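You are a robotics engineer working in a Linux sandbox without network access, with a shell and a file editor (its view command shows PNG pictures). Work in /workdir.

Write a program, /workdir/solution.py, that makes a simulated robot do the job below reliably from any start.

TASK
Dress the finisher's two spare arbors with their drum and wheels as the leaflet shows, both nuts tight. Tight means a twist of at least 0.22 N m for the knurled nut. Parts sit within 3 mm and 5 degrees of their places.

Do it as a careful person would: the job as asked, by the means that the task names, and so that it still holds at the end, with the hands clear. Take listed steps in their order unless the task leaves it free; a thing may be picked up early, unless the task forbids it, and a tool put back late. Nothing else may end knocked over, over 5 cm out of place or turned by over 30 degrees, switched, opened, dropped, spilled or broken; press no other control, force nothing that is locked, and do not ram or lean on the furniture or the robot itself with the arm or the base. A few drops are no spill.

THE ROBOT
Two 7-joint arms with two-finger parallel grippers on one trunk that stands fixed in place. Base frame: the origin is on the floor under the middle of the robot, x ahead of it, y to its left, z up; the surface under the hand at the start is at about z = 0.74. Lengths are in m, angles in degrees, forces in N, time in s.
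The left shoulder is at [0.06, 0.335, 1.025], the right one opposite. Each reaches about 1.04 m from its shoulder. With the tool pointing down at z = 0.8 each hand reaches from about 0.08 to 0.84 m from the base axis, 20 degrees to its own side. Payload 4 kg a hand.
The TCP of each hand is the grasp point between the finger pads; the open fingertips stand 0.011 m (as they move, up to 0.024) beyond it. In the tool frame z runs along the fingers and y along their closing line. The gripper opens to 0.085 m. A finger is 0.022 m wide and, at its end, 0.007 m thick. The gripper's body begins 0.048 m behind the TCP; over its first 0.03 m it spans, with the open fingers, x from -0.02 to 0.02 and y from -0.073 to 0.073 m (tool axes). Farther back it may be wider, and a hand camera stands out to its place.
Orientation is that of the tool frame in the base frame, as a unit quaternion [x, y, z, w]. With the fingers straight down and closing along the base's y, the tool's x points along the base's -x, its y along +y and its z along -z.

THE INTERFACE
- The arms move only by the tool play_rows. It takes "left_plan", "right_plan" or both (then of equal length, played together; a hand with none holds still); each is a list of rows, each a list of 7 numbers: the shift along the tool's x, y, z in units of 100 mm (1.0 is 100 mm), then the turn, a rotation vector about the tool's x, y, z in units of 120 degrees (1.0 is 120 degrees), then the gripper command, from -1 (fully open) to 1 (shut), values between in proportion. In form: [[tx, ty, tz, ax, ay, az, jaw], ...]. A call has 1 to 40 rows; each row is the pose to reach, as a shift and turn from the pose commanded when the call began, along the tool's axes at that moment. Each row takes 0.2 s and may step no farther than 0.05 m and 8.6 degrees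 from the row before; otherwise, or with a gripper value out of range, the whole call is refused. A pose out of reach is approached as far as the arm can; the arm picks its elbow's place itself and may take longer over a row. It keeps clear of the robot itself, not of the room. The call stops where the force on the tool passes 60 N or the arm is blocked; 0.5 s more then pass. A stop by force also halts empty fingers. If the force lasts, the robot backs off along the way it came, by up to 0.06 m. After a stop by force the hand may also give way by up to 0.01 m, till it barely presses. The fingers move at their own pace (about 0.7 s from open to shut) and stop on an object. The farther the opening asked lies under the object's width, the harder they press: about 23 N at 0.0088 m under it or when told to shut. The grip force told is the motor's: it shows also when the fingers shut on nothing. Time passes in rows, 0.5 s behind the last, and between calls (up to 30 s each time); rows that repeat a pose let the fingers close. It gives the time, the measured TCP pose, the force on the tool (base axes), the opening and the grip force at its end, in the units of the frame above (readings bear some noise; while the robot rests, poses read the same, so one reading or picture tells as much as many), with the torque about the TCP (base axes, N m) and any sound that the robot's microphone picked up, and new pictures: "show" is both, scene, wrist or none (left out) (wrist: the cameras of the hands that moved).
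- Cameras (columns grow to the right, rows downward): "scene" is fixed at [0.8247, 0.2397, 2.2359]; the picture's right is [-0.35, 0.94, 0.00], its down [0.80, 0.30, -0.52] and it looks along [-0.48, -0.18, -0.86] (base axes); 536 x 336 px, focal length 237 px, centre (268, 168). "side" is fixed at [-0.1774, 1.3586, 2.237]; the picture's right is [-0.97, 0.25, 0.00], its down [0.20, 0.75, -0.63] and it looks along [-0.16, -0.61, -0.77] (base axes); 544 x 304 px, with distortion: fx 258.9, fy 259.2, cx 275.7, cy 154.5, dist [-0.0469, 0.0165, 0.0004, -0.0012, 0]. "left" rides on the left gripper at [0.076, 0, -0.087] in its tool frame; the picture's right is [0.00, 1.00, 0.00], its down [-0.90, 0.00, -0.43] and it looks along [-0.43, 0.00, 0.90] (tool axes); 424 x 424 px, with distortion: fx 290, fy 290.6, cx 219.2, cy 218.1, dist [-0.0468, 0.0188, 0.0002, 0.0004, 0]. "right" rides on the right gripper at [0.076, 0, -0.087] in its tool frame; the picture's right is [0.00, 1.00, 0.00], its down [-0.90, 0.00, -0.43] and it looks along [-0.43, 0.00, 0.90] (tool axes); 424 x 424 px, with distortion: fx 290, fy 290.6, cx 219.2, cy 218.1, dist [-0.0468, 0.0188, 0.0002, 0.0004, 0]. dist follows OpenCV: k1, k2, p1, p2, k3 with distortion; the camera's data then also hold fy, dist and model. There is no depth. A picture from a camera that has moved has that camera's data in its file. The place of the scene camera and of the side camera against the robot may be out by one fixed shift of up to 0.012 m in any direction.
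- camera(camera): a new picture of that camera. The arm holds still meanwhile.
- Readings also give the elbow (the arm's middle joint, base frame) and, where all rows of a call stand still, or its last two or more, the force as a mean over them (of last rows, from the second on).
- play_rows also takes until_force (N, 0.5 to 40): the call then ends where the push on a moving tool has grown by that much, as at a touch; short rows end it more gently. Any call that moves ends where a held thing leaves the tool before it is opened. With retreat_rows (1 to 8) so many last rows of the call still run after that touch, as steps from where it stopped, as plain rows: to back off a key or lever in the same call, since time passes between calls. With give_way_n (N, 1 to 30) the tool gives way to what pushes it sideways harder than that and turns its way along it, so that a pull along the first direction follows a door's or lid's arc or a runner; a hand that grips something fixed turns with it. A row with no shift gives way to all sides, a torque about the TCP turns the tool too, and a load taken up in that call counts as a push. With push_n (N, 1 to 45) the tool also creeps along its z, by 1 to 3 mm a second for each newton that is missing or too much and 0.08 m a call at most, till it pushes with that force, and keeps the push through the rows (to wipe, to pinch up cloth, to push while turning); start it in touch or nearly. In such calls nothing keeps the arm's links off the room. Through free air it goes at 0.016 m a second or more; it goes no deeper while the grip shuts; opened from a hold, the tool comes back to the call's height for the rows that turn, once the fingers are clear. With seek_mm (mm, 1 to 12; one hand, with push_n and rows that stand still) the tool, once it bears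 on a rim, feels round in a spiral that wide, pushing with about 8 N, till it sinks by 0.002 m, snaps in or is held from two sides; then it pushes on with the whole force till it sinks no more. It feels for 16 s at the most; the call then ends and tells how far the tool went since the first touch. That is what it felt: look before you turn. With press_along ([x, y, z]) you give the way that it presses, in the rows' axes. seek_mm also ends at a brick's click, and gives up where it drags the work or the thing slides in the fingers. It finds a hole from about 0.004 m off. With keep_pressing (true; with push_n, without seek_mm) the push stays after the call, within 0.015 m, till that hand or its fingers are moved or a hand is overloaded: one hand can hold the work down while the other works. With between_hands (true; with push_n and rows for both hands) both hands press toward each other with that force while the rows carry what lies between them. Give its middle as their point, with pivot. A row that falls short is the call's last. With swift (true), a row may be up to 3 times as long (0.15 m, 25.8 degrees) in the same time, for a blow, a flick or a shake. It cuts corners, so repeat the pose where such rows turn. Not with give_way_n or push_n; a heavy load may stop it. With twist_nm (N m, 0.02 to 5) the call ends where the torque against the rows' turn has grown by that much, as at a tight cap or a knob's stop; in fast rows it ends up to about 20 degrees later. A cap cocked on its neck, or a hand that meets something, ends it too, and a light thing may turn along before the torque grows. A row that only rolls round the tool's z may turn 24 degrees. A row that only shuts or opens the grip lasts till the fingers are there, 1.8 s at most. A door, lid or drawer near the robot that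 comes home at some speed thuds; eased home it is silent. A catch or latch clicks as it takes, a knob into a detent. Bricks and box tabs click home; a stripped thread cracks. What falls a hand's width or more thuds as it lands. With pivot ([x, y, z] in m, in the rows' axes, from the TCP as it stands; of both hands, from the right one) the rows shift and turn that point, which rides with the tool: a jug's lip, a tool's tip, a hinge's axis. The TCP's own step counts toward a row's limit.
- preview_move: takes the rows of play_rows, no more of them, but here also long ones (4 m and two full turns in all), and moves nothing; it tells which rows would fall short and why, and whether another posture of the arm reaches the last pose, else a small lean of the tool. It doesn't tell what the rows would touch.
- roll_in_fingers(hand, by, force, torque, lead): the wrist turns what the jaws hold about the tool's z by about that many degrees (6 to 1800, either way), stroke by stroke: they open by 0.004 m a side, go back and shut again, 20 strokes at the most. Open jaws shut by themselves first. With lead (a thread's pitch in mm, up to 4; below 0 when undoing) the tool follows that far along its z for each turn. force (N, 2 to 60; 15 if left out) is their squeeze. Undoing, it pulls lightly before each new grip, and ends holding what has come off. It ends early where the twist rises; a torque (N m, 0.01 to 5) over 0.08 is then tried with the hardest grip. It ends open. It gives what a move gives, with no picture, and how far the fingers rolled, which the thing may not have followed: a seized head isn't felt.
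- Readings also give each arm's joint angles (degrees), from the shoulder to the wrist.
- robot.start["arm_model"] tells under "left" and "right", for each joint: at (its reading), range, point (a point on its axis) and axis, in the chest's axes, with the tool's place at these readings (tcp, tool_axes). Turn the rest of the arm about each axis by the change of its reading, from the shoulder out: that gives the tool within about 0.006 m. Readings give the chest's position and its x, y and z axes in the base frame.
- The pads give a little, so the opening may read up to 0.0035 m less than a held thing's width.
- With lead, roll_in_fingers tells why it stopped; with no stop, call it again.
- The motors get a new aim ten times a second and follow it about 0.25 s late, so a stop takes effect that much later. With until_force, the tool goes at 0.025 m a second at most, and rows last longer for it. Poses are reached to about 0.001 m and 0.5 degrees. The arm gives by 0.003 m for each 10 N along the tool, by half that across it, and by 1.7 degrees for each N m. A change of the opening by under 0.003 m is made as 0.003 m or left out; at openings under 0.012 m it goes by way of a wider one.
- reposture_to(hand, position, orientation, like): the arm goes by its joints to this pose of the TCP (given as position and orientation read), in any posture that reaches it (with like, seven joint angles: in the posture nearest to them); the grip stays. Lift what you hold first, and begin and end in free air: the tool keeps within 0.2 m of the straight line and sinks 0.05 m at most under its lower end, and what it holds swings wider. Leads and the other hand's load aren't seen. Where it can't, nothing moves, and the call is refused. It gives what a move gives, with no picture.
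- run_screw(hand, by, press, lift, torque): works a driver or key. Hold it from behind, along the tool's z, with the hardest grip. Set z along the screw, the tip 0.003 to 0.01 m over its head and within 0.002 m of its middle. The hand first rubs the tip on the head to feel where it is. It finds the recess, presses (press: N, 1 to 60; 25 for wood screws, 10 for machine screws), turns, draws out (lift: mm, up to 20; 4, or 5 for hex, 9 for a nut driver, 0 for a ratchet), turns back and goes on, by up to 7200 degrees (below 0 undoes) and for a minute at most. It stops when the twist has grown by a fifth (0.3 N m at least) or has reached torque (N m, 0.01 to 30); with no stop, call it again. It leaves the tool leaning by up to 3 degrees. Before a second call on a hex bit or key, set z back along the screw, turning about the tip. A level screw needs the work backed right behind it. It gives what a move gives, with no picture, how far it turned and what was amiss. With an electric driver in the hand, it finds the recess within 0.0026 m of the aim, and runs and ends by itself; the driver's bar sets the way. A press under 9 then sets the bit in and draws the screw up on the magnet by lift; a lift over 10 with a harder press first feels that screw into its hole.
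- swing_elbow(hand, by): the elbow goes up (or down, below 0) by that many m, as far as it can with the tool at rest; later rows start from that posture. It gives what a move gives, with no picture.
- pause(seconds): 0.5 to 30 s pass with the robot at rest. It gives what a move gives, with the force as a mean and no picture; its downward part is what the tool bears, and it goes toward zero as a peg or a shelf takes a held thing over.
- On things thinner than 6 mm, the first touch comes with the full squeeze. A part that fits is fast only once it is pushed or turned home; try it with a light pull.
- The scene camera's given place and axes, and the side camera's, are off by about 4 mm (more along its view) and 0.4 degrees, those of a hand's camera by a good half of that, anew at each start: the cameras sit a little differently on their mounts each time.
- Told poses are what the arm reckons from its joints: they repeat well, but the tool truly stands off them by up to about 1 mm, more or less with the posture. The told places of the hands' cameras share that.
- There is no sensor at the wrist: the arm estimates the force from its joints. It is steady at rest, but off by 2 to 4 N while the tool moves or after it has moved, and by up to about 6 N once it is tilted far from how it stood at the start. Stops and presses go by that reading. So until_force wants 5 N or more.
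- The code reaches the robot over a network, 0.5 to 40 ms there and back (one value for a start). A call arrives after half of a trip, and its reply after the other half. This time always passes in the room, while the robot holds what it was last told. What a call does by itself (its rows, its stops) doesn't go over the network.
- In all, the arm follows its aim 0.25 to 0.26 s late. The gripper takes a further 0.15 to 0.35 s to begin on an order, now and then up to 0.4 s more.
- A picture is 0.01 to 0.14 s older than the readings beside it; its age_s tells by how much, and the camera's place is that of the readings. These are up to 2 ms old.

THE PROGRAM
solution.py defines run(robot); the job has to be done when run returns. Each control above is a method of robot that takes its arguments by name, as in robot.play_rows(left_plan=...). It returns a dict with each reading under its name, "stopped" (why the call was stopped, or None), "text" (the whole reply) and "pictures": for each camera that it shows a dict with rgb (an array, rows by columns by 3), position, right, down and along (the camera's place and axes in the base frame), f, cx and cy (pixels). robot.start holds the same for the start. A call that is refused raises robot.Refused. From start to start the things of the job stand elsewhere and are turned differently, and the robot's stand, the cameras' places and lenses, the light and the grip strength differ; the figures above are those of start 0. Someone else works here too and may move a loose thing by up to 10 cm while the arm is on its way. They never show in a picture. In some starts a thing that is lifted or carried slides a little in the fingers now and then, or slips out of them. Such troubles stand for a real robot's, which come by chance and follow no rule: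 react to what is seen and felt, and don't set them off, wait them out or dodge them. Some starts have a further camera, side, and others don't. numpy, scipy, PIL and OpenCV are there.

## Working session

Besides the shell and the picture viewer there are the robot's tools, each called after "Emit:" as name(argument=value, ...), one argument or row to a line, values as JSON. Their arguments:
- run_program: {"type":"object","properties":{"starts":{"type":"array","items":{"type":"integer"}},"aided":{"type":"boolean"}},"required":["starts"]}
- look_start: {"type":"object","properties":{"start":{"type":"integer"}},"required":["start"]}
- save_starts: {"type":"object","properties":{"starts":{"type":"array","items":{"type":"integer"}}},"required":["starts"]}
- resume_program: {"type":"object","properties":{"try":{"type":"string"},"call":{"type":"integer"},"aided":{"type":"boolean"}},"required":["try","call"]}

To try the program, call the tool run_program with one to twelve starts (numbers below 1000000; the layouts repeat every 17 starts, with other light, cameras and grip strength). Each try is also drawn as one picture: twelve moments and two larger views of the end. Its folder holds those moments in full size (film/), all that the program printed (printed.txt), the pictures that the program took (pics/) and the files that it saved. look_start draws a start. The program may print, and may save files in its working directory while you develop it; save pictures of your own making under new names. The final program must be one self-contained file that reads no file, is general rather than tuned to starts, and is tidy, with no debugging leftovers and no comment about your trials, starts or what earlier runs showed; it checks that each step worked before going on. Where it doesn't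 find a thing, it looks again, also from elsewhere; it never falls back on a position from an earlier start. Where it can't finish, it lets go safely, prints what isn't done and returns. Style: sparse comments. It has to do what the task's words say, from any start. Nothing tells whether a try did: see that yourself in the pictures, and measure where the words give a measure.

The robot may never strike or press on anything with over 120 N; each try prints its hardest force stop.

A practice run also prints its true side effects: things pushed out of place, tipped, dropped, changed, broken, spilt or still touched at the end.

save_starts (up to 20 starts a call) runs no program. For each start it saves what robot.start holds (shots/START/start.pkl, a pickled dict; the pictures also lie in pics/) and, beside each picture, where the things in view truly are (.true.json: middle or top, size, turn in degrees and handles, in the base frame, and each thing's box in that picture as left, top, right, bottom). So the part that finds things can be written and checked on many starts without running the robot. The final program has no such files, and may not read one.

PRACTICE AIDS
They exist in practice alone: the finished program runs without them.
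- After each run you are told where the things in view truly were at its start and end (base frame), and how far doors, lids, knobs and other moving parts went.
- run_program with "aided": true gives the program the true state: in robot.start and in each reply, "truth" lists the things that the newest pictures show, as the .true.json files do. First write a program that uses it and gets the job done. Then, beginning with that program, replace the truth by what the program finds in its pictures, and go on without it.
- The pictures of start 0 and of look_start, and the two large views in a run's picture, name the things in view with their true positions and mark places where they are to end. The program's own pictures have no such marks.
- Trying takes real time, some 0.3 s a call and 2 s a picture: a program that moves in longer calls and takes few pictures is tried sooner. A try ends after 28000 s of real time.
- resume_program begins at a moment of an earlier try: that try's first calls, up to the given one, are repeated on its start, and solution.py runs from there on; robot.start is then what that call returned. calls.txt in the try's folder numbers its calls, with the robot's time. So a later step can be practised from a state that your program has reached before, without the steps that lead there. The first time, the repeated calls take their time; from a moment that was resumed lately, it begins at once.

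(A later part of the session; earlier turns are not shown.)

```bash
cd /workdir && ls && cat build.sh && cat src/a_head.py src/b_vision.py
```

```text
an.py
build.sh
cam.py
dev.py
e1.py
e2.py
ed.py
exp1.py
exp2.py
exp3.py
exp4.py
exp5.py
exp5_body.py
faults1.py
lg.sh
lib0.py
lib1.py
mkexp.py
mont.py
pics
rows.py
runs
shots
sol.py
solution.py
src
src_bak1
src_bak2
src_bak3
start0
t1.py
t10.py
t11.py
t12.py
t13.py
t14.py
t15.py
t16.py
t17.py
t18.py
t2.py
t3.py
t4.py
t5.py
t6.py
t7.py
t8.py
t9.py
tr.py
tr2.py
v
#!/bin/bash
cd /workdir; cat src/[a-y]_*.py > sol.py
if [ "$1" = dev ]; then cat sol.py src/z_dev.py > solution.py; elif [ "$1" = final ]; then grep -v '^ *note(' sol.py > solution.py; python -m py_compile solution.py; fi
"""Dress the finisher's two spare arbors as the leaflet shows and tighten both nuts."""
from dataclasses import dataclass
from functools import cached_property
from itertools import islice, product

import cv2
import numpy as np
from scipy import ndimage
from scipy.spatial.transform import Rotation

TABLE = 0.74
PLATE_TOP = 0.755
PLATE_SIZE = (0.225, 0.082)
PUCK_TOP = 0.756
ARBOR_SPACING = 0.132
PITCH = 0.0015
TORQUE = 0.36
FIRM_TORQUE = 0.6
STROKE = 270
FLATTEST_TILT = -55
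TRAVEL_HEIGHT = 0.96
PALM = 0.048
UP = np.array([0.0, 0.0, 1.0])
REST = {1: np.array([0.36, 0.42, 1.08]), -1: np.array([0.36, -0.36, 1.08])}


@dataclass(frozen=True)
class Shape:
    """A turned part: cylinders (radius, bottom, top), visible circles (radius, height), and its grip."""
    name: str
    solids: tuple
    circles: tuple
    grip_width: float = 0.0
    grip_height: float = 0.0
    pinch: float = 0.012

    @property
    def height(self):
        return self.circles[0][1]

    @property
    def radius(self):
        return max(s[0] for s in self.solids)


def washer(name, radius, bore, height, grip_height, **options):
    return Shape(name, ((radius, 0, height),), ((bore, height), (radius, height), (radius, 0)),
                 2 * radius, grip_height, **options)


def wheel(name, radius, height):
    low, high = height / 2 - 0.006, height / 2 + 0.006
    return Shape(name, ((radius, low, high), (0.019, 0, height)),
                 ((0.0086, height), (0.019, height), (0.019, high), (radius, high), (radius, low)),
                 0.038, high + 0.002)


def spindle(name, tip):
    top = tip - TABLE
    return Shape(name, ((0.02, 0.022, 0.0244), (0.0152, 0.0244, 0.036), (0.008, 0.036, top - 0.021),
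                        (0.006, top - 0.021, top - 0.001)),
                 ((0.0052, top), (0.008, 0.036), (0.0152, 0.036), (0.02, 0.0244), (0.02, 0.022)))


FLANGE = washer('flange', 0.0288, 0.0089, 0.008, -0.0015)
SLEEVE = washer('sanding sleeve', 0.0279, 0.0255, 0.0496, 0.025, pinch=0.004)  # a hard grip dents it
SPACER = washer('brass spacer', 0.0139, 0.0089, 0.014, 0.003)
NUT = washer('knurled nut', 0.0168, 0.0061, 0.0137, 0.003)
DRUM = Shape('rubber drum', ((0.025, 0.001, 0.049), (0.0243, 0, 0.05)),
             ((0.0085, 0.05), (0.0153, 0.05), (0.0245, 0.049), (0.0245, 0.001)), 0.05, 0.025, pinch=0.008)
BRUSH = wheel('brush wheel', 0.0524, 0.034)
FELT = wheel('felt wheel', 0.0445, 0.032)
SHORT = spindle('sanding arbor', 0.859)
TALL = spindle('polishing arbor', 0.889)
PARTS = (FLANGE, DRUM, SLEEVE, BRUSH, FELT, SPACER, NUT)

# The leaflet's steps: the part, its arbor and the height of its underside when seated.
STEPS = ((FLANGE, SHORT, 0.776), (FLANGE, TALL, 0.776), (DRUM, SHORT, 0.784), (SLEEVE, SHORT, 0.784),
         (BRUSH, TALL, 0.784), (SPACER, TALL, 0.818), (FELT, TALL, 0.832),
         (FLANGE, SHORT, 0.834), (FLANGE, TALL, 0.864), (NUT, SHORT, 0.842), (NUT, TALL, 0.872))


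def norm(v):
    return np.linalg.norm(v, axis=-1)


def unit(v):
    return v / np.maximum(norm(v)[..., None], 1e-12)


def attitude(yaw, tilt=0.0):
    """Tool axes: fingers down, turned by yaw, leaning about their closing line by tilt."""
    return Rotation.from_euler('ZY', [yaw, -tilt], degrees=True).as_matrix() * (-1, 1, -1)


def fingertip(gap):
    """How far the fingertips stand beyond the TCP at this opening."""
    return 0.011 + 0.053 * (np.sqrt(1 - (gap / 0.114 - 0.089) ** 2) - 0.754)


def hand_boxes(gap):
    """The hand as boxes (low corner, high corner) in the tool frame; the fingers come first."""
    t, y = fingertip(gap), gap / 2
    finger = [((-0.011, y, t - 0.038), (0.011, y + 0.007, t)),
              ((-0.011, y, t - 0.045), (0.011, y + 0.014, t - 0.005)),
              ((-0.018, y + 0.002, t - 0.075), (0.018, y + 0.028, t - 0.037))]
    mirrored = [((a[0], -b[1], a[2]), (b[0], -a[1], b[2])) for a, b in finger]
    body = [((-0.02, -0.075, -0.1), (0.02, 0.075, -0.048)),
            ((-0.04, -0.04, -0.2), (0.04, 0.04, -0.095)),
            ((-0.057, -0.02, -0.125), (0.098, 0.02, -0.082)),
            ((-0.05, -0.05, -0.36), (0.05, 0.05, -0.16))]
    return np.array(finger + mirrored + body)


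# ---------------------------------------------------------------- pictures

class View:
    """A hand camera's picture; mount is the camera's error (shift, turn) in its own axes."""

    def __init__(self, picture, position, axes, gap, mount):
        self.rgb = cv2.GaussianBlur(np.asarray(picture['rgb'], np.float32), (0, 0), 0.7)
        self.told_axes = np.array([picture[k] for k in ('right', 'down', 'along')], float)
        self.told_eye = np.array(picture['position'], float)
        self.focal = np.array([picture['f'], picture.get('fy', picture['f'])], float)
        self.centre = np.array([picture['cx'], picture['cy']], float)
        self.dist = np.array(picture.get('dist', np.zeros(5)), float)
        self.remount(mount)
        self.tool = position, axes
        self.hand = hand_boxes(gap + 0.003)[:7]
        self.open = np.ones(self.rgb.shape[:2], np.uint8)
        for box in self.hand:
            corners = np.array(list(product(*box.T))) @ axes.T + position
            hull = cv2.convexHull(self.project(corners).round().astype(np.int32))
            cv2.fillConvexPoly(self.open, hull, 0)
        self.open = cv2.erode(self.open, np.ones((9, 9), np.uint8), borderValue=0).astype(np.float32)
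        self.wood = self.table_colour()

    def remount(self, mount):
        self.axes = Rotation.from_rotvec(mount[3:]).as_matrix() @ self.told_axes
        self.eye = self.told_eye + mount[:3] @ self.told_axes

    def project(self, points):
        q = (points - self.eye) @ self.axes.T
        depth = np.maximum(q[..., 2], 0.005)
        x, y = q[..., 0] / depth, q[..., 1] / depth
        k1, k2, p1, p2, k3 = self.dist
        r2 = np.minimum(x * x + y * y, 2.0)
        g = 1 + r2 * (k1 + r2 * (k2 + r2 * k3))
        bent = np.stack([x * g + 2 * p1 * x * y + p2 * (r2 + 2 * x * x),
                         y * g + 2 * p2 * x * y + p1 * (r2 + 2 * y * y)], -1)
        return bent * self.focal + self.centre

    def sees(self, points):
        return sample(self.open, self.project(points)) > 0.99

    def reaches(self, points):
        """Like sees, but also for points between the fingers."""
        position, axes = self.tool
        start = (points - position) @ axes
        ray = (self.eye - position) @ axes - start
        ends = (self.hand[:, :, None] - start) / np.where(np.abs(ray) < 1e-9, 1e-9, ray)
        blocked = np.maximum(ends.min(1).max(-1), 0) < np.minimum(ends.max(1).min(-1), 1)
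        uv = self.project(points)
        return ~blocked.any(0) & ((uv > 4) & (uv < np.array(self.open.shape[::-1]) - 5)).all(1)

    def field(self):
        """The middle and half width of the patch of table in view."""
        height = self.eye[2] - TABLE
        return self.eye[:2] + self.axes[2, :2] * height / max(-self.axes[2, 2], 0.5), 0.72 * height

    def colours(self, points):
        return sample(self.rgb, self.project(points))

    def table_colour(self):
        pixels = self.rgb[::3, ::3][self.open[::3, ::3] > 0] + 1
        tint = tint_of(pixels)
        warm = (tint[:, 0] > 0.08) & (tint[:, 1] > 0.05)
        return np.median(pixels[warm] if warm.sum() > 200 else pixels, axis=0)

    @cached_property
    def surfaces(self):
        """Masks of bare table, of grey or white things and of blue ones."""
        rgb = cv2.GaussianBlur(self.rgb, (0, 0), 1.2)
        red, green = np.moveaxis(tint_of(rgb) - tint_of(self.wood), -1, 0)
        alike = (np.abs(red - green * 0.8) < 0.075) & (np.abs(red + green) < 0.28) & (self.open > 0)
        light = np.log(rgb.mean(-1) + 4)
        usual = cv2.GaussianBlur(light * alike, (0, 0), 30) / (cv2.GaussianBlur(alike * 1.0, (0, 0), 30) + 1e-6)
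        bare = ndimage.binary_opening(alike & (light < usual + 0.25), iterations=3)
        return np.dstack([bare, (red + green < -0.35) & (red > -0.48), (red < -0.5) & (green < -0.55)]).astype(np.float32)


def sample(image, uv):
    flat = uv.reshape(-1, 2).astype(np.float32)
    count = len(flat)
    padded = np.zeros((count // 1024 + 1, 1024, 2), np.float32)
    padded.reshape(-1, 2)[:count] = flat
    values = cv2.remap(image, padded, None, cv2.INTER_LINEAR, borderMode=cv2.BORDER_REPLICATE)
    return values.reshape(-1, *image.shape[2:])[:count].reshape(uv.shape[:-1] + image.shape[2:])


def tint_of(rgb):
    """Log ratios red to green and green to blue, which shadows leave alone."""
    logs = np.log(rgb + 4.0)
    return logs[..., :2] - logs[..., 1:]


def plane(xs, ys, z):
    x, y = np.meshgrid(xs, ys, indexing='ij')
    return np.stack([x, y, np.full_like(x, z)], -1)


def ring(radius, z, count):
    a = (np.arange(count) + 0.5) * 2 * np.pi / count
    return np.stack([radius * np.cos(a), radius * np.sin(a), np.full(count, z)], -1)


def hidden(points, eye, cylinders, margin):
    """Which points lie behind upright cylinders (x, y, radius, bottom, top) as seen from the eye."""
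    out = np.zeros(len(points), bool)
    ray = eye - points
    rise = np.where(np.abs(ray[:, 2]) < 1e-9, 1e-9, ray[:, 2])
    for x, y, radius, bottom, top in cylinders:
        start = points[:, :2] - (x, y)
        ends = (np.array([[bottom - margin], [top + margin]]) - points[:, 2]) / rise
        first, last = np.maximum(ends.min(0), 0), np.minimum(ends.max(0), 1)
        nearest = -(start * ray[:, :2]).sum(1) / np.maximum((ray[:, :2] ** 2).sum(1), 1e-12)
        t = np.clip(nearest, first, last)
        out |= (first < last) & (norm(start + t[:, None] * ray[:, :2]) < radius + margin)
    return out


@dataclass(eq=False)
class Thing:
    """A shape at a place: base is the middle of its underside, axes its frame."""
    shape: Shape
    base: np.ndarray
    axes: np.ndarray = None
    score: float = 0.0
    doubtful: bool = False

    def __post_init__(self):
        self.base = np.array(self.base, float)
        self.axes = np.eye(3) if self.axes is None else self.axes

    @property
    def xy(self):
        return self.middle[:2]

    @property
    def middle(self):
        return self.base + self.axes[:, 2] * self.shape.height / 2

    @property
    def lean(self):
        return np.degrees(np.arccos(min(abs(self.axes[2, 2]), 1)))

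    @property
    def depth(self):
        """How far its lowest point lies under its middle."""
        lean, half = np.radians(self.lean), self.shape.height / 2
        return max(r * np.sin(lean) + (half - bottom) * np.cos(lean) for r, bottom, _ in self.shape.solids)

    def moved(self, shift, turn=(0, 0, 0)):
        axes = Rotation.from_rotvec(turn).as_matrix() @ self.axes
        return Thing(self.shape, self.middle + shift - axes[:, 2] * self.shape.height / 2, axes)

    def facing(self, direction):
        """The same thing with the end that is turned this way as its top; all parts are alike at both ends."""
        return self if self.axes[:, 2] @ direction >= 0 else self.reversed()

    def reversed(self):
        return Thing(self.shape, self.base + self.axes[:, 2] * self.shape.height, self.axes * (1, -1, -1), self.score)

    def cylinders(self):
        if self.lean > 8:
            return [(*self.xy, self.shape.radius, self.middle[2] - self.depth, self.middle[2] + self.depth)]
        return [(*self.xy, r, self.base[2] + a, self.base[2] + b) for r, a, b in self.shape.solids]

    def place(self, local):
        return local @ self.axes.T + self.base

    def surface(self):
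        rings = [ring(r, z, int(8 + r * 1300)) for radius, a, b in self.shape.solids
                 for z in np.linspace(a, b, int((b - a) / 0.012) + 2)
                 for r in (np.arange(radius, 0.003, -0.012) if z in (a, b) else [radius])]
        return self.place(np.vstack(rings))

    def edges(self, eye):
        """The edges that show from the eye: points and tangents, in the thing's own frame."""
        eye = (eye - self.base) @ self.axes
        points, tangents = [], []
        for radius, z in self.shape.circles:
            points.append(ring(radius, z if eye[2] > self.shape.height / 2 else self.shape.height - z,
                               int(20 + 1300 * radius)))
            tangents.append(np.cross(UP, points[-1]) / radius)
        for radius, a, b in self.shape.solids:
            z = np.arange(a + 0.002, b - 0.001, 0.003)
            for side in (-1, 1) if norm(eye[:2]) > radius * 1.2 else ():
                angle = np.arctan2(eye[1], eye[0]) + side * np.arccos(radius / norm(eye[:2]))
                points.append(np.outer(z, UP) + (radius * np.cos(angle), radius * np.sin(angle), 0))
                tangents.append(np.outer(np.ones_like(z), UP))
        points, tangents = np.vstack(points), np.vstack(tangents)
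        shown = ~hidden(points, eye, [(0, 0, *s) for s in self.shape.solids], -0.0003)
        return points[shown], tangents[shown]

    def outline(self, view, others=()):
        """Its edges as far as the view shows them, and their share of all."""
        points, tangents = self.edges(view.eye)
        shown = view.reaches(self.place(points)) & ~hidden(self.place(points), view.eye, others, 0.001)
        return points[shown], tangents[shown], shown.mean()


def resting(shape, z, lean=0.0, heading=0.0):
    """A part over the origin that touches the height z."""
    thing = Thing(shape, (0, 0, -shape.height / 2)).moved(0, np.radians(lean) * np.array(
        [np.cos(np.radians(heading)), np.sin(np.radians(heading)), 0]))
    return thing.moved((z + thing.depth) * UP)


def edge_frames(view, thing, points, tangents):
    uv = view.project(thing.place(points))
    along = unit(view.project(thing.place(points + 0.0003 * tangents)) - uv)
    return uv, along[:, ::-1] * (1, -1), along


def edge_strength(view, uv, across, along, offsets):
    """Relative contrast across and along each edge, at offsets (pixels) from it."""
    at = uv[:, None] + offsets[None, :, None] * across[:, None]
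    level = sample(view.rgb, at).mean((1, 2))[:, None] + 25
    return [norm(sample(view.rgb, at + 0.7 * d[:, None]) - sample(view.rgb, at - 0.7 * d[:, None])) / level
            for d in (across, along)]


def match(views, thing, others=()):
    """How well the edges of the pictures bear a thing out (0 to 1), and the share of it in view."""
    marks, shares = [], []
    for view in views:
        points, tangents, share = thing.outline(view, others)
        shares.append(share)
        if len(points):
            across, along = edge_strength(view, *edge_frames(view, thing, points, tangents),
                                          np.array([-0.6, 0, 0.6]))
            marks.append(((across ** 2 - along ** 2) / (across ** 2 + along ** 2 + 0.012)).mean(1))
    return (np.concatenate(marks).mean() if marks else 0.0), max(shares, default=0.0)


def fit(sightings, spread, others=(), windows=(6, 4, 2.5, 2)):
    """Least squares on edges. sightings(x) yields (view, thing) for parameters x near zero."""
    spread = np.asarray(spread, float)
    x = np.zeros(len(spread))
    for window in windows:
        offsets = np.arange(-window, window + 0.1, 0.25)
        edges = []
        for view, thing in sightings(x):
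            points, tangents, _ = thing.outline(view, others)
            uv, across, along = edge_frames(view, thing, points, tangents)
            strength, sideways = edge_strength(view, uv, across, along, offsets)
            merit = (strength - 0.5 * sideways) * np.exp(-0.7 * (offsets / window) ** 2)
            merit[:, 1:-1][(strength[:, 1:-1] < strength[:, :-2]) | (strength[:, 1:-1] < strength[:, 2:])] = 0
            merit[:, [0, -1]] = 0
            best, peak = merit.argmax(1), merit.max(1)
            edges.append((points, uv + offsets[best, None] * across, across, peak / (peak + 0.15)))

        def misses(x):
            return np.concatenate([((view.project(thing.place(points)) - found) * across).sum(1)
                                   for (view, thing), (points, found, across, _) in zip(sightings(x), edges)])

        weight = np.concatenate([e[3] for e in edges])
        miss = misses(x)
        slope = np.stack([misses(x + 0.1 * step) - miss for step in np.diag(spread)], 1) / 0.1
        change = np.zeros(len(x))
        for _ in range(4):
            w = 0.3 * weight / (1 + ((miss + slope @ change) / (0.25 * window)) ** 2)
            change = -np.linalg.solve(slope.T * w @ slope + np.eye(len(x)), slope.T * w @ miss + x / spread)
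        x = x + change * spread
    return x


def refine(views, thing, others=(), spread=(0.004, 0.004), frame=np.eye(3), **options):
    """The thing moved onto the edges in the views; spread is for the frame's x, y, z and two leans."""
    def at(x):
        x = np.pad(x, (0, 6 - len(x)))
        return thing.moved(frame @ x[:3], frame @ x[3:])

    best = at(fit(lambda x: ((view, at(x)) for view in views), spread, others, **options))
    best.score = match(views, best, others)[0]
    return best


def tint_at(view, points, others=()):
    """Tint and log brightness at these points, against the table's."""
    shown = view.reaches(points) & ~hidden(points, view.eye, others, 0.001)
    colour = np.median(view.colours(points[shown] if shown.any() else points), axis=0)
    return (*(tint_of(colour) - tint_of(view.wood)), np.log((colour.mean() + 4) / (view.wood.mean() + 4)))


def edge_field(view, grid):
    """The direction of the picture's edges on a level grid, as complex numbers of twice their angle."""
    image = view.colours(grid)
    level = 6 * (image.mean(-1, keepdims=True) + 25)
    slope = (cv2.Sobel(image, cv2.CV_32F, 0, 1) + 1j * cv2.Sobel(image, cv2.CV_32F, 1, 0)) / level
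    field = (slope ** 2).sum(-1) / ((np.abs(slope) ** 2).sum(-1) + 0.012) * view.sees(grid)
    return ndimage.gaussian_filter(field, 0.6).astype(np.complex64)


def candidates(view, models, middle, reach, count):
    """The likeliest places within reach of the middle for each model, a thing over the origin."""
    cell, tile = 0.0015, 32
    tiles = int(2 * reach / cell / tile) + 1
    rim = int(0.09 / cell)
    steps = (np.arange(tiles * tile + 2 * rim) - rim - tiles * tile // 2) * cell
    fields, found = {}, []
    for model in models:
        z = round(model.middle[2] + (model.depth if model.lean < 5 else 0), 3)
        grid = plane(middle[0] + steps, middle[1] + steps, z)
        if z not in fields:
            fields[z] = np.lib.stride_tricks.sliding_window_view(edge_field(view, grid), (tile, tile))
        marks = np.zeros(grid.shape[:2])
        for i, j in product(range(rim, rim + tiles * tile, tile), repeat=2):
            if not view.sees(grid[i:i + tile:8, j:j + tile:8]).any():
                continue
            centre = grid[i + tile // 2, j + tile // 2]
            eye = view.eye - centre * (1, 1, 0)
            points, tangents = model.edges(eye)
            rays = model.place(np.array([points, points + 0.0003 * tangents])) - eye
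            flat = (eye + rays * ((z - eye[2]) / rays[..., 2:]))[..., :2]
            di, dj = np.clip(np.round(flat[0] / cell).astype(int), -rim, rim).T
            along = unit(flat[1] - flat[0]) @ (1, 1j)
            marks[i:i + tile, j:j + tile] = np.tensordot(
                -np.conj(along ** 2).astype(np.complex64), fields[z][i + di, j + dj], 1).real / len(di)
        i, j = np.nonzero((marks == ndimage.maximum_filter(marks, 9)) & (marks > 0.14))
        for k in np.argsort(-marks[i, j])[:count]:
            found.append(model.moved(grid[i[k], j[k]] * (1, 1, 0)))
            found[-1].score = marks[i[k], j[k]]
    return sorted(found, key=lambda thing: -thing.score)
```

```bash
cd /workdir && cat src/e_job.py
```

```text
# ---------------------------------------------------------------- the job

@dataclass
class Grasp:
    arm: Arm
    position: np.ndarray
    yaw: float
    tilt: float
    opening: float
    room: float

    @property
    def hover(self):
        return self.position - attitude(self.yaw, self.tilt)[:, 2] * 0.075


class Job:
    OVERVIEWS = ({'left': ((0.66, 0.24), (0.42, 0.24)),
                  'right': ((0.42, -0.34), (0.66, -0.34), (0.66, -0.05), (0.42, -0.05))},
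                 {'left': ((0.36, 0.12), (0.54, 0.38), (0.72, 0.14)),
                  'right': ((0.34, -0.2), (0.54, -0.34), (0.72, -0.2), (0.54, -0.1))})

    def __init__(self, robot):
        self.arms = [Arm(robot, 'left'), Arm(robot, 'right')]
        self.helper, self.worker = self.arms
        self.bench = Bench()
        self.todo = list(STEPS)
        self.failed = []

    def use(self, arm):
        for other in self.arms:
            if other is not arm:
                other.park()
        return arm

    def overview(self, stations):
        views = []
        for arm in self.arms:
            self.use(arm).opening = 0.085
            arm.rise()
            for x, y in stations[arm.name]:
                arm.move((x, y, 1.04), 180 * arm.side, -25, hold=2)
                views.append(arm.view())
                views[-1].arm = arm
        return views

    def find_arbors(self):
        bench = self.bench
        for stations in self.OVERVIEWS:
            bench.views += self.overview(stations)
            if bench.find_arbors():
                break
        else:
            raise Failure('the plate with the arbors is not in sight')
        if bench.plate[0][1] > 0.05:
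            self.worker, self.helper = self.arms
        for yaws in ((130, 40, -50, -130), (110, 70, -20, -110), (90, 0, -90)):
            self.use(self.worker)
            found = calibrate(self.worker, [bench.arbors[SHORT], bench.arbors[TALL]], yaws)
            if found:
                return bench.set_arbors(*found)
        raise Failure('the arbors could not be measured')

    def find_parts(self):
        bench = self.bench
        for view in bench.views:
            view.remount(view.arm.mount)
        bench.map_surfaces()
        missing = bench.find_parts([step[0] for step in self.todo])
        bench.map_clutter()
        return missing

    def plan(self, part, arms, tilts, extra=()):
        """The grasp that keeps the hand farthest from all else."""
        points = self.bench.obstacles(part, extra)
        points = points[norm(points[:, :2] - part.xy) < 0.04 + 3 * (points[:, 2] - TABLE).clip(0.02, 0.07)]
        shape, lean = part.shape, np.radians(part.lean)
        rise = (shape.grip_height - shape.height / 2) * np.cos(lean)
        middle = part.middle + part.axes[:, 2] * max(rise, 0) * (1, 1, 0)
        tips = max(middle[2] + rise - 0.01 * np.sin(lean), TABLE + 0.002)
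        heading = np.degrees(np.arctan2(part.axes[1, 2], part.axes[0, 2]))
        lifts = (0, 0.003) if shape is FLANGE and abs(part.base[2] - PUCK_TOP) + lean > 0.003 else (0,)
        best, best_merit = None, -np.inf
        for arm, tilt, turn, lift in product(arms, tilts, range(-140, 141, 10), lifts):
            yaw = arm.easy_yaw(part.xy) + turn
            askew = np.sin(lean) * abs(np.sin(np.radians(yaw - heading)))
            top_first = -np.sin(lean) * np.cos(np.radians(yaw - heading)) * (shape is NUT)
            axes = attitude(yaw, tilt)
            position = (*middle[:2], tips + lift + 0.011 * abs(axes[2, 0])) - axes[:, 2] * fingertip(shape.grip_width)
            if askew > 0.2 or not all(arm.reaches(position - axes[:, 2] * back, yaw, tilt) for back in (0, 0.075)):
                continue
            for play in (0.016, 0.009):
                room = clearance(points, position, axes, shape.grip_width + play) - 0.1 * sum(
                    g.arm is arm and g.tilt == tilt and abs(g.yaw - yaw) < 25 for g in self.failed)
                merit = (min(room, 0.012, play * 0.7) - 1e-5 * abs(turn) - 1.2e-4 * abs(tilt - tilts[0])
                         - 0.02 * askew - 0.5 * lift + 0.004 * top_first)
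                if merit > best_merit:
                    best, best_merit = Grasp(arm, position, yaw, tilt, shape.grip_width + play, room), merit
                if room > 0.007:
                    break
        return best

    def best_grasp(self, part):
        """A plain grasp by the working hand where there is room for one, else any."""
        lying = part.lean > 45
        plain = None if lying else self.plan(part, [self.worker], [0])
        if plain and plain.room > 0.003:
            return plain
        other = self.plan(part, self.arms, (25, 12, 0, -12, -24) if lying else (0, -12, -24, 12, -34))
        if not other:
            raise Failure(f'the {part.shape.name} is out of reach')
        return plain if plain and plain.room > other.room - 0.002 else other

    def hunt(self, part):
        """Look for a part round its last known place; unless it plainly stands on the table, also at a slant."""
        bench, (x, y) = self.bench, part.xy
        poses = [np.array([np.clip(x - 0.06, 0.3, 0.78), np.clip(y, -0.38, 0.4) + side, TRAVEL_HEIGHT + 0.01])
                 for side in (-0.06, 0.06)]
        able = [arm for arm in (self.worker, self.helper)
                if all(arm.reaches(pose, 180 * arm.side, -25) for pose in poses)]
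        arm = self.use(able[0] if able else self.arms[int(y < 0)])
        arm.rise()
        arm.opening = 0.085
        views = []
        for pose in poses:
            arm.move(pose, 180 * arm.side, -25, hold=2)
            views.append(arm.view())
        known = [thing for thing in bench.things(part) if not thing.doubtful]
        found = bench.search_astray(views, part.shape, known, (part.xy, 0.19))
        if found and (found.lean > 1 or found.base[2] > TABLE + 0.001 or found.score < 0.7):
            note('coarse', found.base, round(found.lean), round(found.score, 2))
            for turn in (-125, 125):
                yaw = arm.easy_yaw(found.xy) + turn * arm.side
                x, y = found.xy + 0.05 * attitude(yaw)[:2, 0]
                arm.move((max(x, 0.3), np.clip(y, -0.4, 0.45), TRAVEL_HEIGHT), yaw, 0, hold=2)
                views.append(arm.view())
            found = bench.search_astray(views, part.shape, known, (found.xy, 0.02))
        note('hunt', part.shape.name, found and (found.base, round(found.lean), round(found.score, 2)))
        if found:
            found = found.facing(part.axes[:, 2] if found.lean > 45 else UP)
            part.base, part.axes, part.doubtful = found.base, found.axes, False
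        return bool(found)

    def track(self, arm, part):
        """Bring the part's place up to date from above it; returns whether it is in view."""
        bench, view = self.bench, arm.view()
        others = bench.cylinders(part)
        guesses = candidates(view, [part.moved(-part.middle * (1, 1, 0))], part.xy, 0.02, 3)
        found = [refine([view], guess, others) for guess in guesses if norm(guess.xy - part.xy) < 0.012]
        if max((thing.score for thing in found), default=0) < 0.5 - 0.1 * (part.lean > 4):
            found = bench.search([view], part.shape, TABLE, bench.things(part))
        best = max(found, key=lambda thing: thing.score, default=None)
        note('track', best and (round(best.score, 2), (best.base - part.base) * 1000))
        if best:
            part.base, part.axes = best.base, best.axes
        return bool(best)

    def pick(self, part, grasp):
        """Take the part up; returns False where something turned out otherwise than planned."""
        arm, shape = self.use(grasp.arm), part.shape
        planned = part.middle
        arm.rise()
        arm.opening = grasp.opening
        if not (arm.travel(grasp.hover, grasp.yaw, min(grasp.tilt, 0))
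                and arm.move(grasp.hover, grasp.yaw, grasp.tilt, step=0.025, hold=2)):
            self.failed.append(grasp)
            return False
        part.doubtful = not self.track(arm, part)
        shift = part.middle - planned
        if part.doubtful or norm(shift) > 0.009:
            return False
        part.doubtful = True
        arm.settle(grasp.hover + shift, grasp.yaw, grasp.tilt)
        if arm.feel(grasp.position + shift) > 0.002:
            note('bump', arm.position - grasp.position - shift)
            self.failed.append(grasp)
            return False
        seen = refine([arm.view()], part, self.bench.cylinders(part), windows=(10, 6, 3, 2))
        note('pregrasp', round(seen.score, 2), (seen.base - part.base) * 1000)
        if seen.score < 0.3 or norm(seen.base - part.base) > 0.005:
            return False
        arm.grip(shape.grip_width - shape.pinch)
        if not arm.holds(shape):
            note('empty', arm.gap, arm.squeeze)
            self.failed.append(grasp)
            arm.grip(grasp.opening)
            return False
        closing = arm.axes[:, 1]
        arm.take(seen.moved(-closing * ((seen.middle - arm.position) @ closing)))
        self.bench.loose.remove(part)
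        self.failed = []
        if self.bench.on_plate(part.xy) and arm.feel(arm.position + 0.015 * UP, 15) > 0.006:
            note('stuck')
            self.release(arm)
            return False
        arm.rise()
        return self.carries(arm)

    def carries(self, arm):
        """Whether the load is still in the fingers; a lost one is expected under the hand."""
        if arm.load and not (arm.holds(arm.load.shape) and 'left the tool' not in arm.stopped):
            arm.grip(arm.opening)
            if not arm.holds(arm.load.shape):
                note('LOST', arm.load.shape.name, arm.position)
                self.release(arm)
        return arm.load is not None

    def carry(self, arm, move, *pose, **options):
        """Make a move with the load; returns whether both got there."""
        for _ in range(2):
            arrived = move(*pose, **options)
            if not self.carries(arm) or arrived:
                break
        return bool(arm.load) and arrived

    def release(self, arm):
        """Open the fingers; returns the load, which is a loose part again, to be looked for under the hand."""
        if not arm.load:
            return None
        held, arm.load = arm.held(), None
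        part = Thing(held.shape, held.base, unit(held.axes.T).T).moved((TABLE + held.depth - held.middle[2]) * UP)
        part.doubtful = True
        self.bench.loose.append(part)
        arm.grip(held.shape.grip_width + 0.014)
        return part

    def places(self, arm, pose):
        """Spots and yaws for putting the load down; those with room for the hand come first."""
        points, cramped = self.bench.obstacles()[::2], []
        for spot in self.bench.free_spots(arm.load.shape, (arm, self.worker)):
            best = -1, spot, None
            for turn in range(-130, 131, 10):
                position, yaw, tilt = pose(spot, arm.easy_yaw(spot) + turn)
                axes = attitude(yaw, tilt)
                way = (position, position - 0.06 * axes[:, 2], position + 0.19 * UP)
                if arm.reaches(way[-1], yaw) and all(arm.reaches(point, yaw, tilt) for point in way):
                    merit = min(clearance(points, position, axes, 0.07), 0.03) - 5e-5 * abs(turn)
                    best = max(best, (merit, spot, yaw), key=lambda option: option[0])
            if best[0] > 0.01:
                yield best[1:]
            elif best[0] > -0.005:
                cramped.append(best)
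        yield from (option[1:] for option in sorted(cramped, key=lambda option: -option[0]))

    def put_down(self, arm, on_rim=False):
        """Stand the load on a free spot that both hands reach, or tip it onto its rim there."""
        def pose(spot, yaw, up=0.0):
            tilt = FLATTEST_TILT if on_rim else np.clip(arm.upright_tilt(), FLATTEST_TILT, 25)
            return arm.pose_for(spot + up * UP, yaw, tilt)

        for spot, yaw in islice(self.places(arm, pose), 4):
            note('put down', spot, round(yaw - arm.easy_yaw(spot)), round(pose(spot, yaw)[2]))
            if self.carry(arm, arm.travel, *pose(spot, yaw)) and self.carry(arm, arm.move, *pose(spot, yaw, 0.06), hold=1):
                arm.inspect_load()
                if self.carry(arm, arm.move, *pose(spot, yaw, 0.025)):
                    break
            if not arm.load:
                return None
        held = arm.held()
        left = arm.feel(arm.position - (held.middle[2] - held.depth - TABLE + 0.001) * UP, 6)
        if not self.carries(arm):
            return None
        part = self.release(arm)
        if part.lean < 8 and left < 0.004:
            part.base, part.axes, part.doubtful = np.array([*part.xy, TABLE]), np.eye(3), False
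        arm.rise()
        return part

    def shift(self, part, grasp):
        """Move a part to where the working hand can take it plainly."""
        arm = self.use(grasp.arm)
        if not arm.calibrated:
            near = [t for t in self.bench.loose if not t.doubtful and t.lean < 4
                    and arm.reaches(np.array([*t.xy, 0.92]), arm.easy_yaw(t.xy))]
            for thing in sorted(near, key=lambda t: norm(t.xy - part.xy))[:2]:
                if calibrate(arm, [thing], (-120, 0, 120), self.bench.cylinders(thing), 0.92):
                    break
            arm.calibrated = True
        if self.pick(part, grasp):
            self.put_down(arm)

    def clear_the_way(self, coming):
        """Move aside the parts that the coming one would shut in."""
        for _ in range(5):
            for part in self.bench.loose:
                if part.shape is coming.shape or norm(part.xy - coming.xy) > 0.14:
                    continue
                if part.doubtful and not self.hunt(part):
                    continue
                now, later = (self.plan(part, [self.worker], [0], extra) for extra in ((), [coming]))
                if now and later.room < min(0.003, now.room - 0.001):
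                    note('shut in', part.shape.name, now.room, later.room)
                    self.shift(part, self.best_grasp(part))
                    break
            else:
                return

    def choose(self, shape):
        """The part of this shape to take next: one that went astray, else the nearest to the arbors."""
        bench = self.bench
        for stations in (*self.OVERVIEWS, None):
            for part in sorted((t for t in bench.loose if t.shape is shape), key=lambda t: (
                    not t.doubtful, min(norm(t.xy - a.xy) for a in bench.arbors.values()))):
                if not part.doubtful or self.hunt(part):
                    return part
                bench.loose.remove(part)
            if stations:
                views = self.overview(stations)
                found = (bench.search(views, shape, TABLE, bench.things())[:1]
                         or [bench.search_astray(views, shape, bench.things())])
                bench.loose += [Thing(shape, t.base, t.axes, doubtful=True) for t in found if t]
        raise Failure(f'no {shape.name} in sight')

    def slide_on(self, arbor, level):
        """Lower the load over the arbor to this level, or as far as the palm allows, and let it go."""
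        arm, shape = self.worker, self.worker.load.shape
        tip = TABLE + arbor.shape.height
        yaw = 180 * arm.side

        def pose(z):
            return arm.pose_for(np.array([*arbor.xy, z]), yaw)

        for _ in range(3 if self.carry(arm, arm.travel, *pose(tip)) else 0):
            if not self.carry(arm, arm.settle, *pose(tip + 0.018), step=0.025):
                break
            score = arm.inspect_load()
            note('load', round(score, 2), arm.load.middle * 1000, round(arm.upright_tilt(), 1))
            if score < 0.3 or abs(arm.upright_tilt()) > 12 or not self.carry(arm, arm.settle, *pose(tip + 0.006)):
                break
            goal = pose(level - 0.001)[0]
            goal[2] = max(goal[2], tip + 0.003 + 0.02 * abs(arm.axes[2, 0]) - PALM)
            left = arm.feel(goal)
            note('down', round(left, 4), arm.held().base)
            if left > 0.0035 and self.carries(arm):
                arm.play([[0] * 6] * 3, push_n=8, seek_mm=3)
                left = arm.position[2] - goal[2]
                note('seek', round(left, 4), arm.held().base)
            if not self.carries(arm) or left < 0.0035:
                self.release(arm)
                break
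            arm.move((*arm.position[:2], pose(tip + 0.018)[0][2]), step=0.015)
        if self.carries(arm):
            self.put_down(arm)

    def find_on(self, part, arbor, seat):
        """Look for the part on the arbor, at its seat or above it; returns whether it is there."""
        arm, tip = self.use(self.worker), TABLE + arbor.shape.height
        others = [c for thing in self.bench.arbors.values() for c in thing.cylinders()]
        above, easy = (*arbor.xy, max(tip + 0.055, arm.position[2] + 0.02)), arm.easy_yaw(arbor.xy)
        arm.move((*arm.position[:2], above[2]), step=0.025)
        views = []
        for turn in (-1, 1) if arm.yaw < easy else (1, -1):
            arm.move(above, easy + 75 * turn, 0, hold=2)
            views.append(arm.view())
        fits = [refine(views, Thing(part.shape, (*arbor.xy, z)), others, (0.001, 0.001, 0.003, 0.05, 0.05),
                       windows=(6, 4, 3, 2)) for z in np.arange(seat, tip + 0.002, 0.005)]
        best = max(fits, key=lambda thing: thing.score)
        note('on', part.shape.name, round(best.score, 2), (best.base - (*arbor.xy, seat)) * 1000, round(best.lean, 1))
        part.doubtful = best.score < 0.42 or best.base[2] < seat - 0.004
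        if not part.doubtful:
            part.base, part.axes = best.base, best.axes
        return not part.doubtful

    @staticmethod
    def seated(part, seat):
        return part.middle[2] - part.shape.height / 2 < seat + 0.0025 and part.lean < 4.5

    def screw_down(self, arbor, height, seat):
        """Run the nut down in long strokes and tighten it; returns whether the twist was reached."""
        arm = self.worker
        easy = arm.easy_yaw(arbor.xy)
        lead = PITCH * STROKE / 360

        def take_hold(yaw):
            arm.grip(NUT.grip_width + 0.014)
            arm.spin(arm.yaw - yaw)
            z = max(height, seat) + NUT.grip_height + fingertip(NUT.grip_width)
            arm.move((*arbor.xy, z), yaw, 0, step=0.015, hold=1)
            arm.grip(NUT.grip_width - NUT.pinch)
            return arm.holds(NUT)

        while height > seat + lead + 0.002 and take_hold(easy + STROKE / 2):
            arm.spin(STROKE, push_n=5)
            height -= lead
        tight = take_hold(easy)
        if tight:
            arm.read(arm.robot.roll_in_fingers(hand=arm.name, by=900, force=25, torque=TORQUE, lead=PITCH * 1000))
            note('roll', arm.reply.get('fingers rolled'), arm.reply[arm.name + '_moment'][2], arm.gap)
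            height = seat
            tight = any(word in arm.stopped for word in ('torque', 'too hard')) and take_hold(easy + 30)
        if tight:
            # The wrist reads twists only roughly, so follow up till the pads ride over the knurl.
            arm.spin(64, step=2, twist_nm=FIRM_TORQUE)
            note('last', arm.gap, arm.squeeze, arm.reply[arm.name + '_moment'][2])
        arm.grip(NUT.grip_width + 0.014)
        return tight

    def tighten(self, nut, arbor, seat):
        """Returns whether the nut is down and tight; one that does not bite is taken off and turned over."""
        for _ in range(3):
            if nut.lean > 10 or nut.base[2] > seat + 0.014:
                return False
            tight = self.screw_down(arbor, nut.base[2], seat)
            if not self.find_on(nut, arbor, seat):
                return False
            if self.seated(nut, seat):
                if tight:
                    return True
                break
        note('turn over')
        grasp = self.plan(nut, [self.worker], (30, 22))
        laid = grasp and self.pick(nut, grasp) and self.put_down(self.worker, on_rim=True)
        if laid:
            laid.base, laid.axes = laid.reversed().base, laid.reversed().axes
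        return False

    def dress(self, shape, arbor, seat):
        bench = self.bench
        for _ in range(24):
            part = self.choose(shape)
            grasp = self.best_grasp(part)
            note('fetch', shape.name, part.base, round(part.lean), grasp.arm.name, round(grasp.yaw), grasp.tilt, round(grasp.room, 4))
            if grasp.arm is not self.worker or grasp.tilt or part.lean > 8:
                self.shift(part, grasp)
            elif self.pick(part, grasp):
                self.slide_on(arbor, seat + 0.0095 * (shape is NUT))
            for part in [t for t in bench.loose if t.shape is shape and t.doubtful and norm(t.xy - arbor.xy) < 0.03]:
                if self.find_on(part, arbor, seat) and (
                        self.tighten(part, arbor, seat) if shape is NUT else self.seated(part, seat)):
                    bench.loose.remove(part)
                    bench.fitted.append(Thing(shape, (*arbor.xy, seat)))
                    return
        raise Failure(f'the {shape.name} does not go on the {arbor.shape.name}')

    def work(self):
        for arm in self.arms:
            if not arm.unfold():
                raise Failure(f'the {arm.name} arm finds no working posture')
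        self.find_arbors()
        if self.find_parts():
            self.bench.views += self.overview(self.OVERVIEWS[1])
            self.find_parts()
        while self.todo:
            shape, arbor, seat = self.todo[0]
            self.clear_the_way(Thing(shape, (*self.bench.arbors[arbor].xy, seat)))
            self.dress(shape, self.bench.arbors[arbor], seat)
            self.todo.pop(0)

    def let_go(self):
        for arm in self.arms:
            if self.carries(arm):
                self.put_down(arm)
            arm.rise()

    def park(self):
        for arm in self.arms:
            arm.park()


def run(robot):
    job = Job(robot)
    for stage in (job.work, job.let_go, job.park):
        try:
            stage()
        except (Failure, robot.Refused) as reason:
            print('Stopped:', reason)
    for shape, arbor, _ in job.todo:
        print(f'Not done: {shape.name} on the {arbor.name}')
    if not job.todo:
        print('Both arbors are dressed and both nuts are tight.')
```

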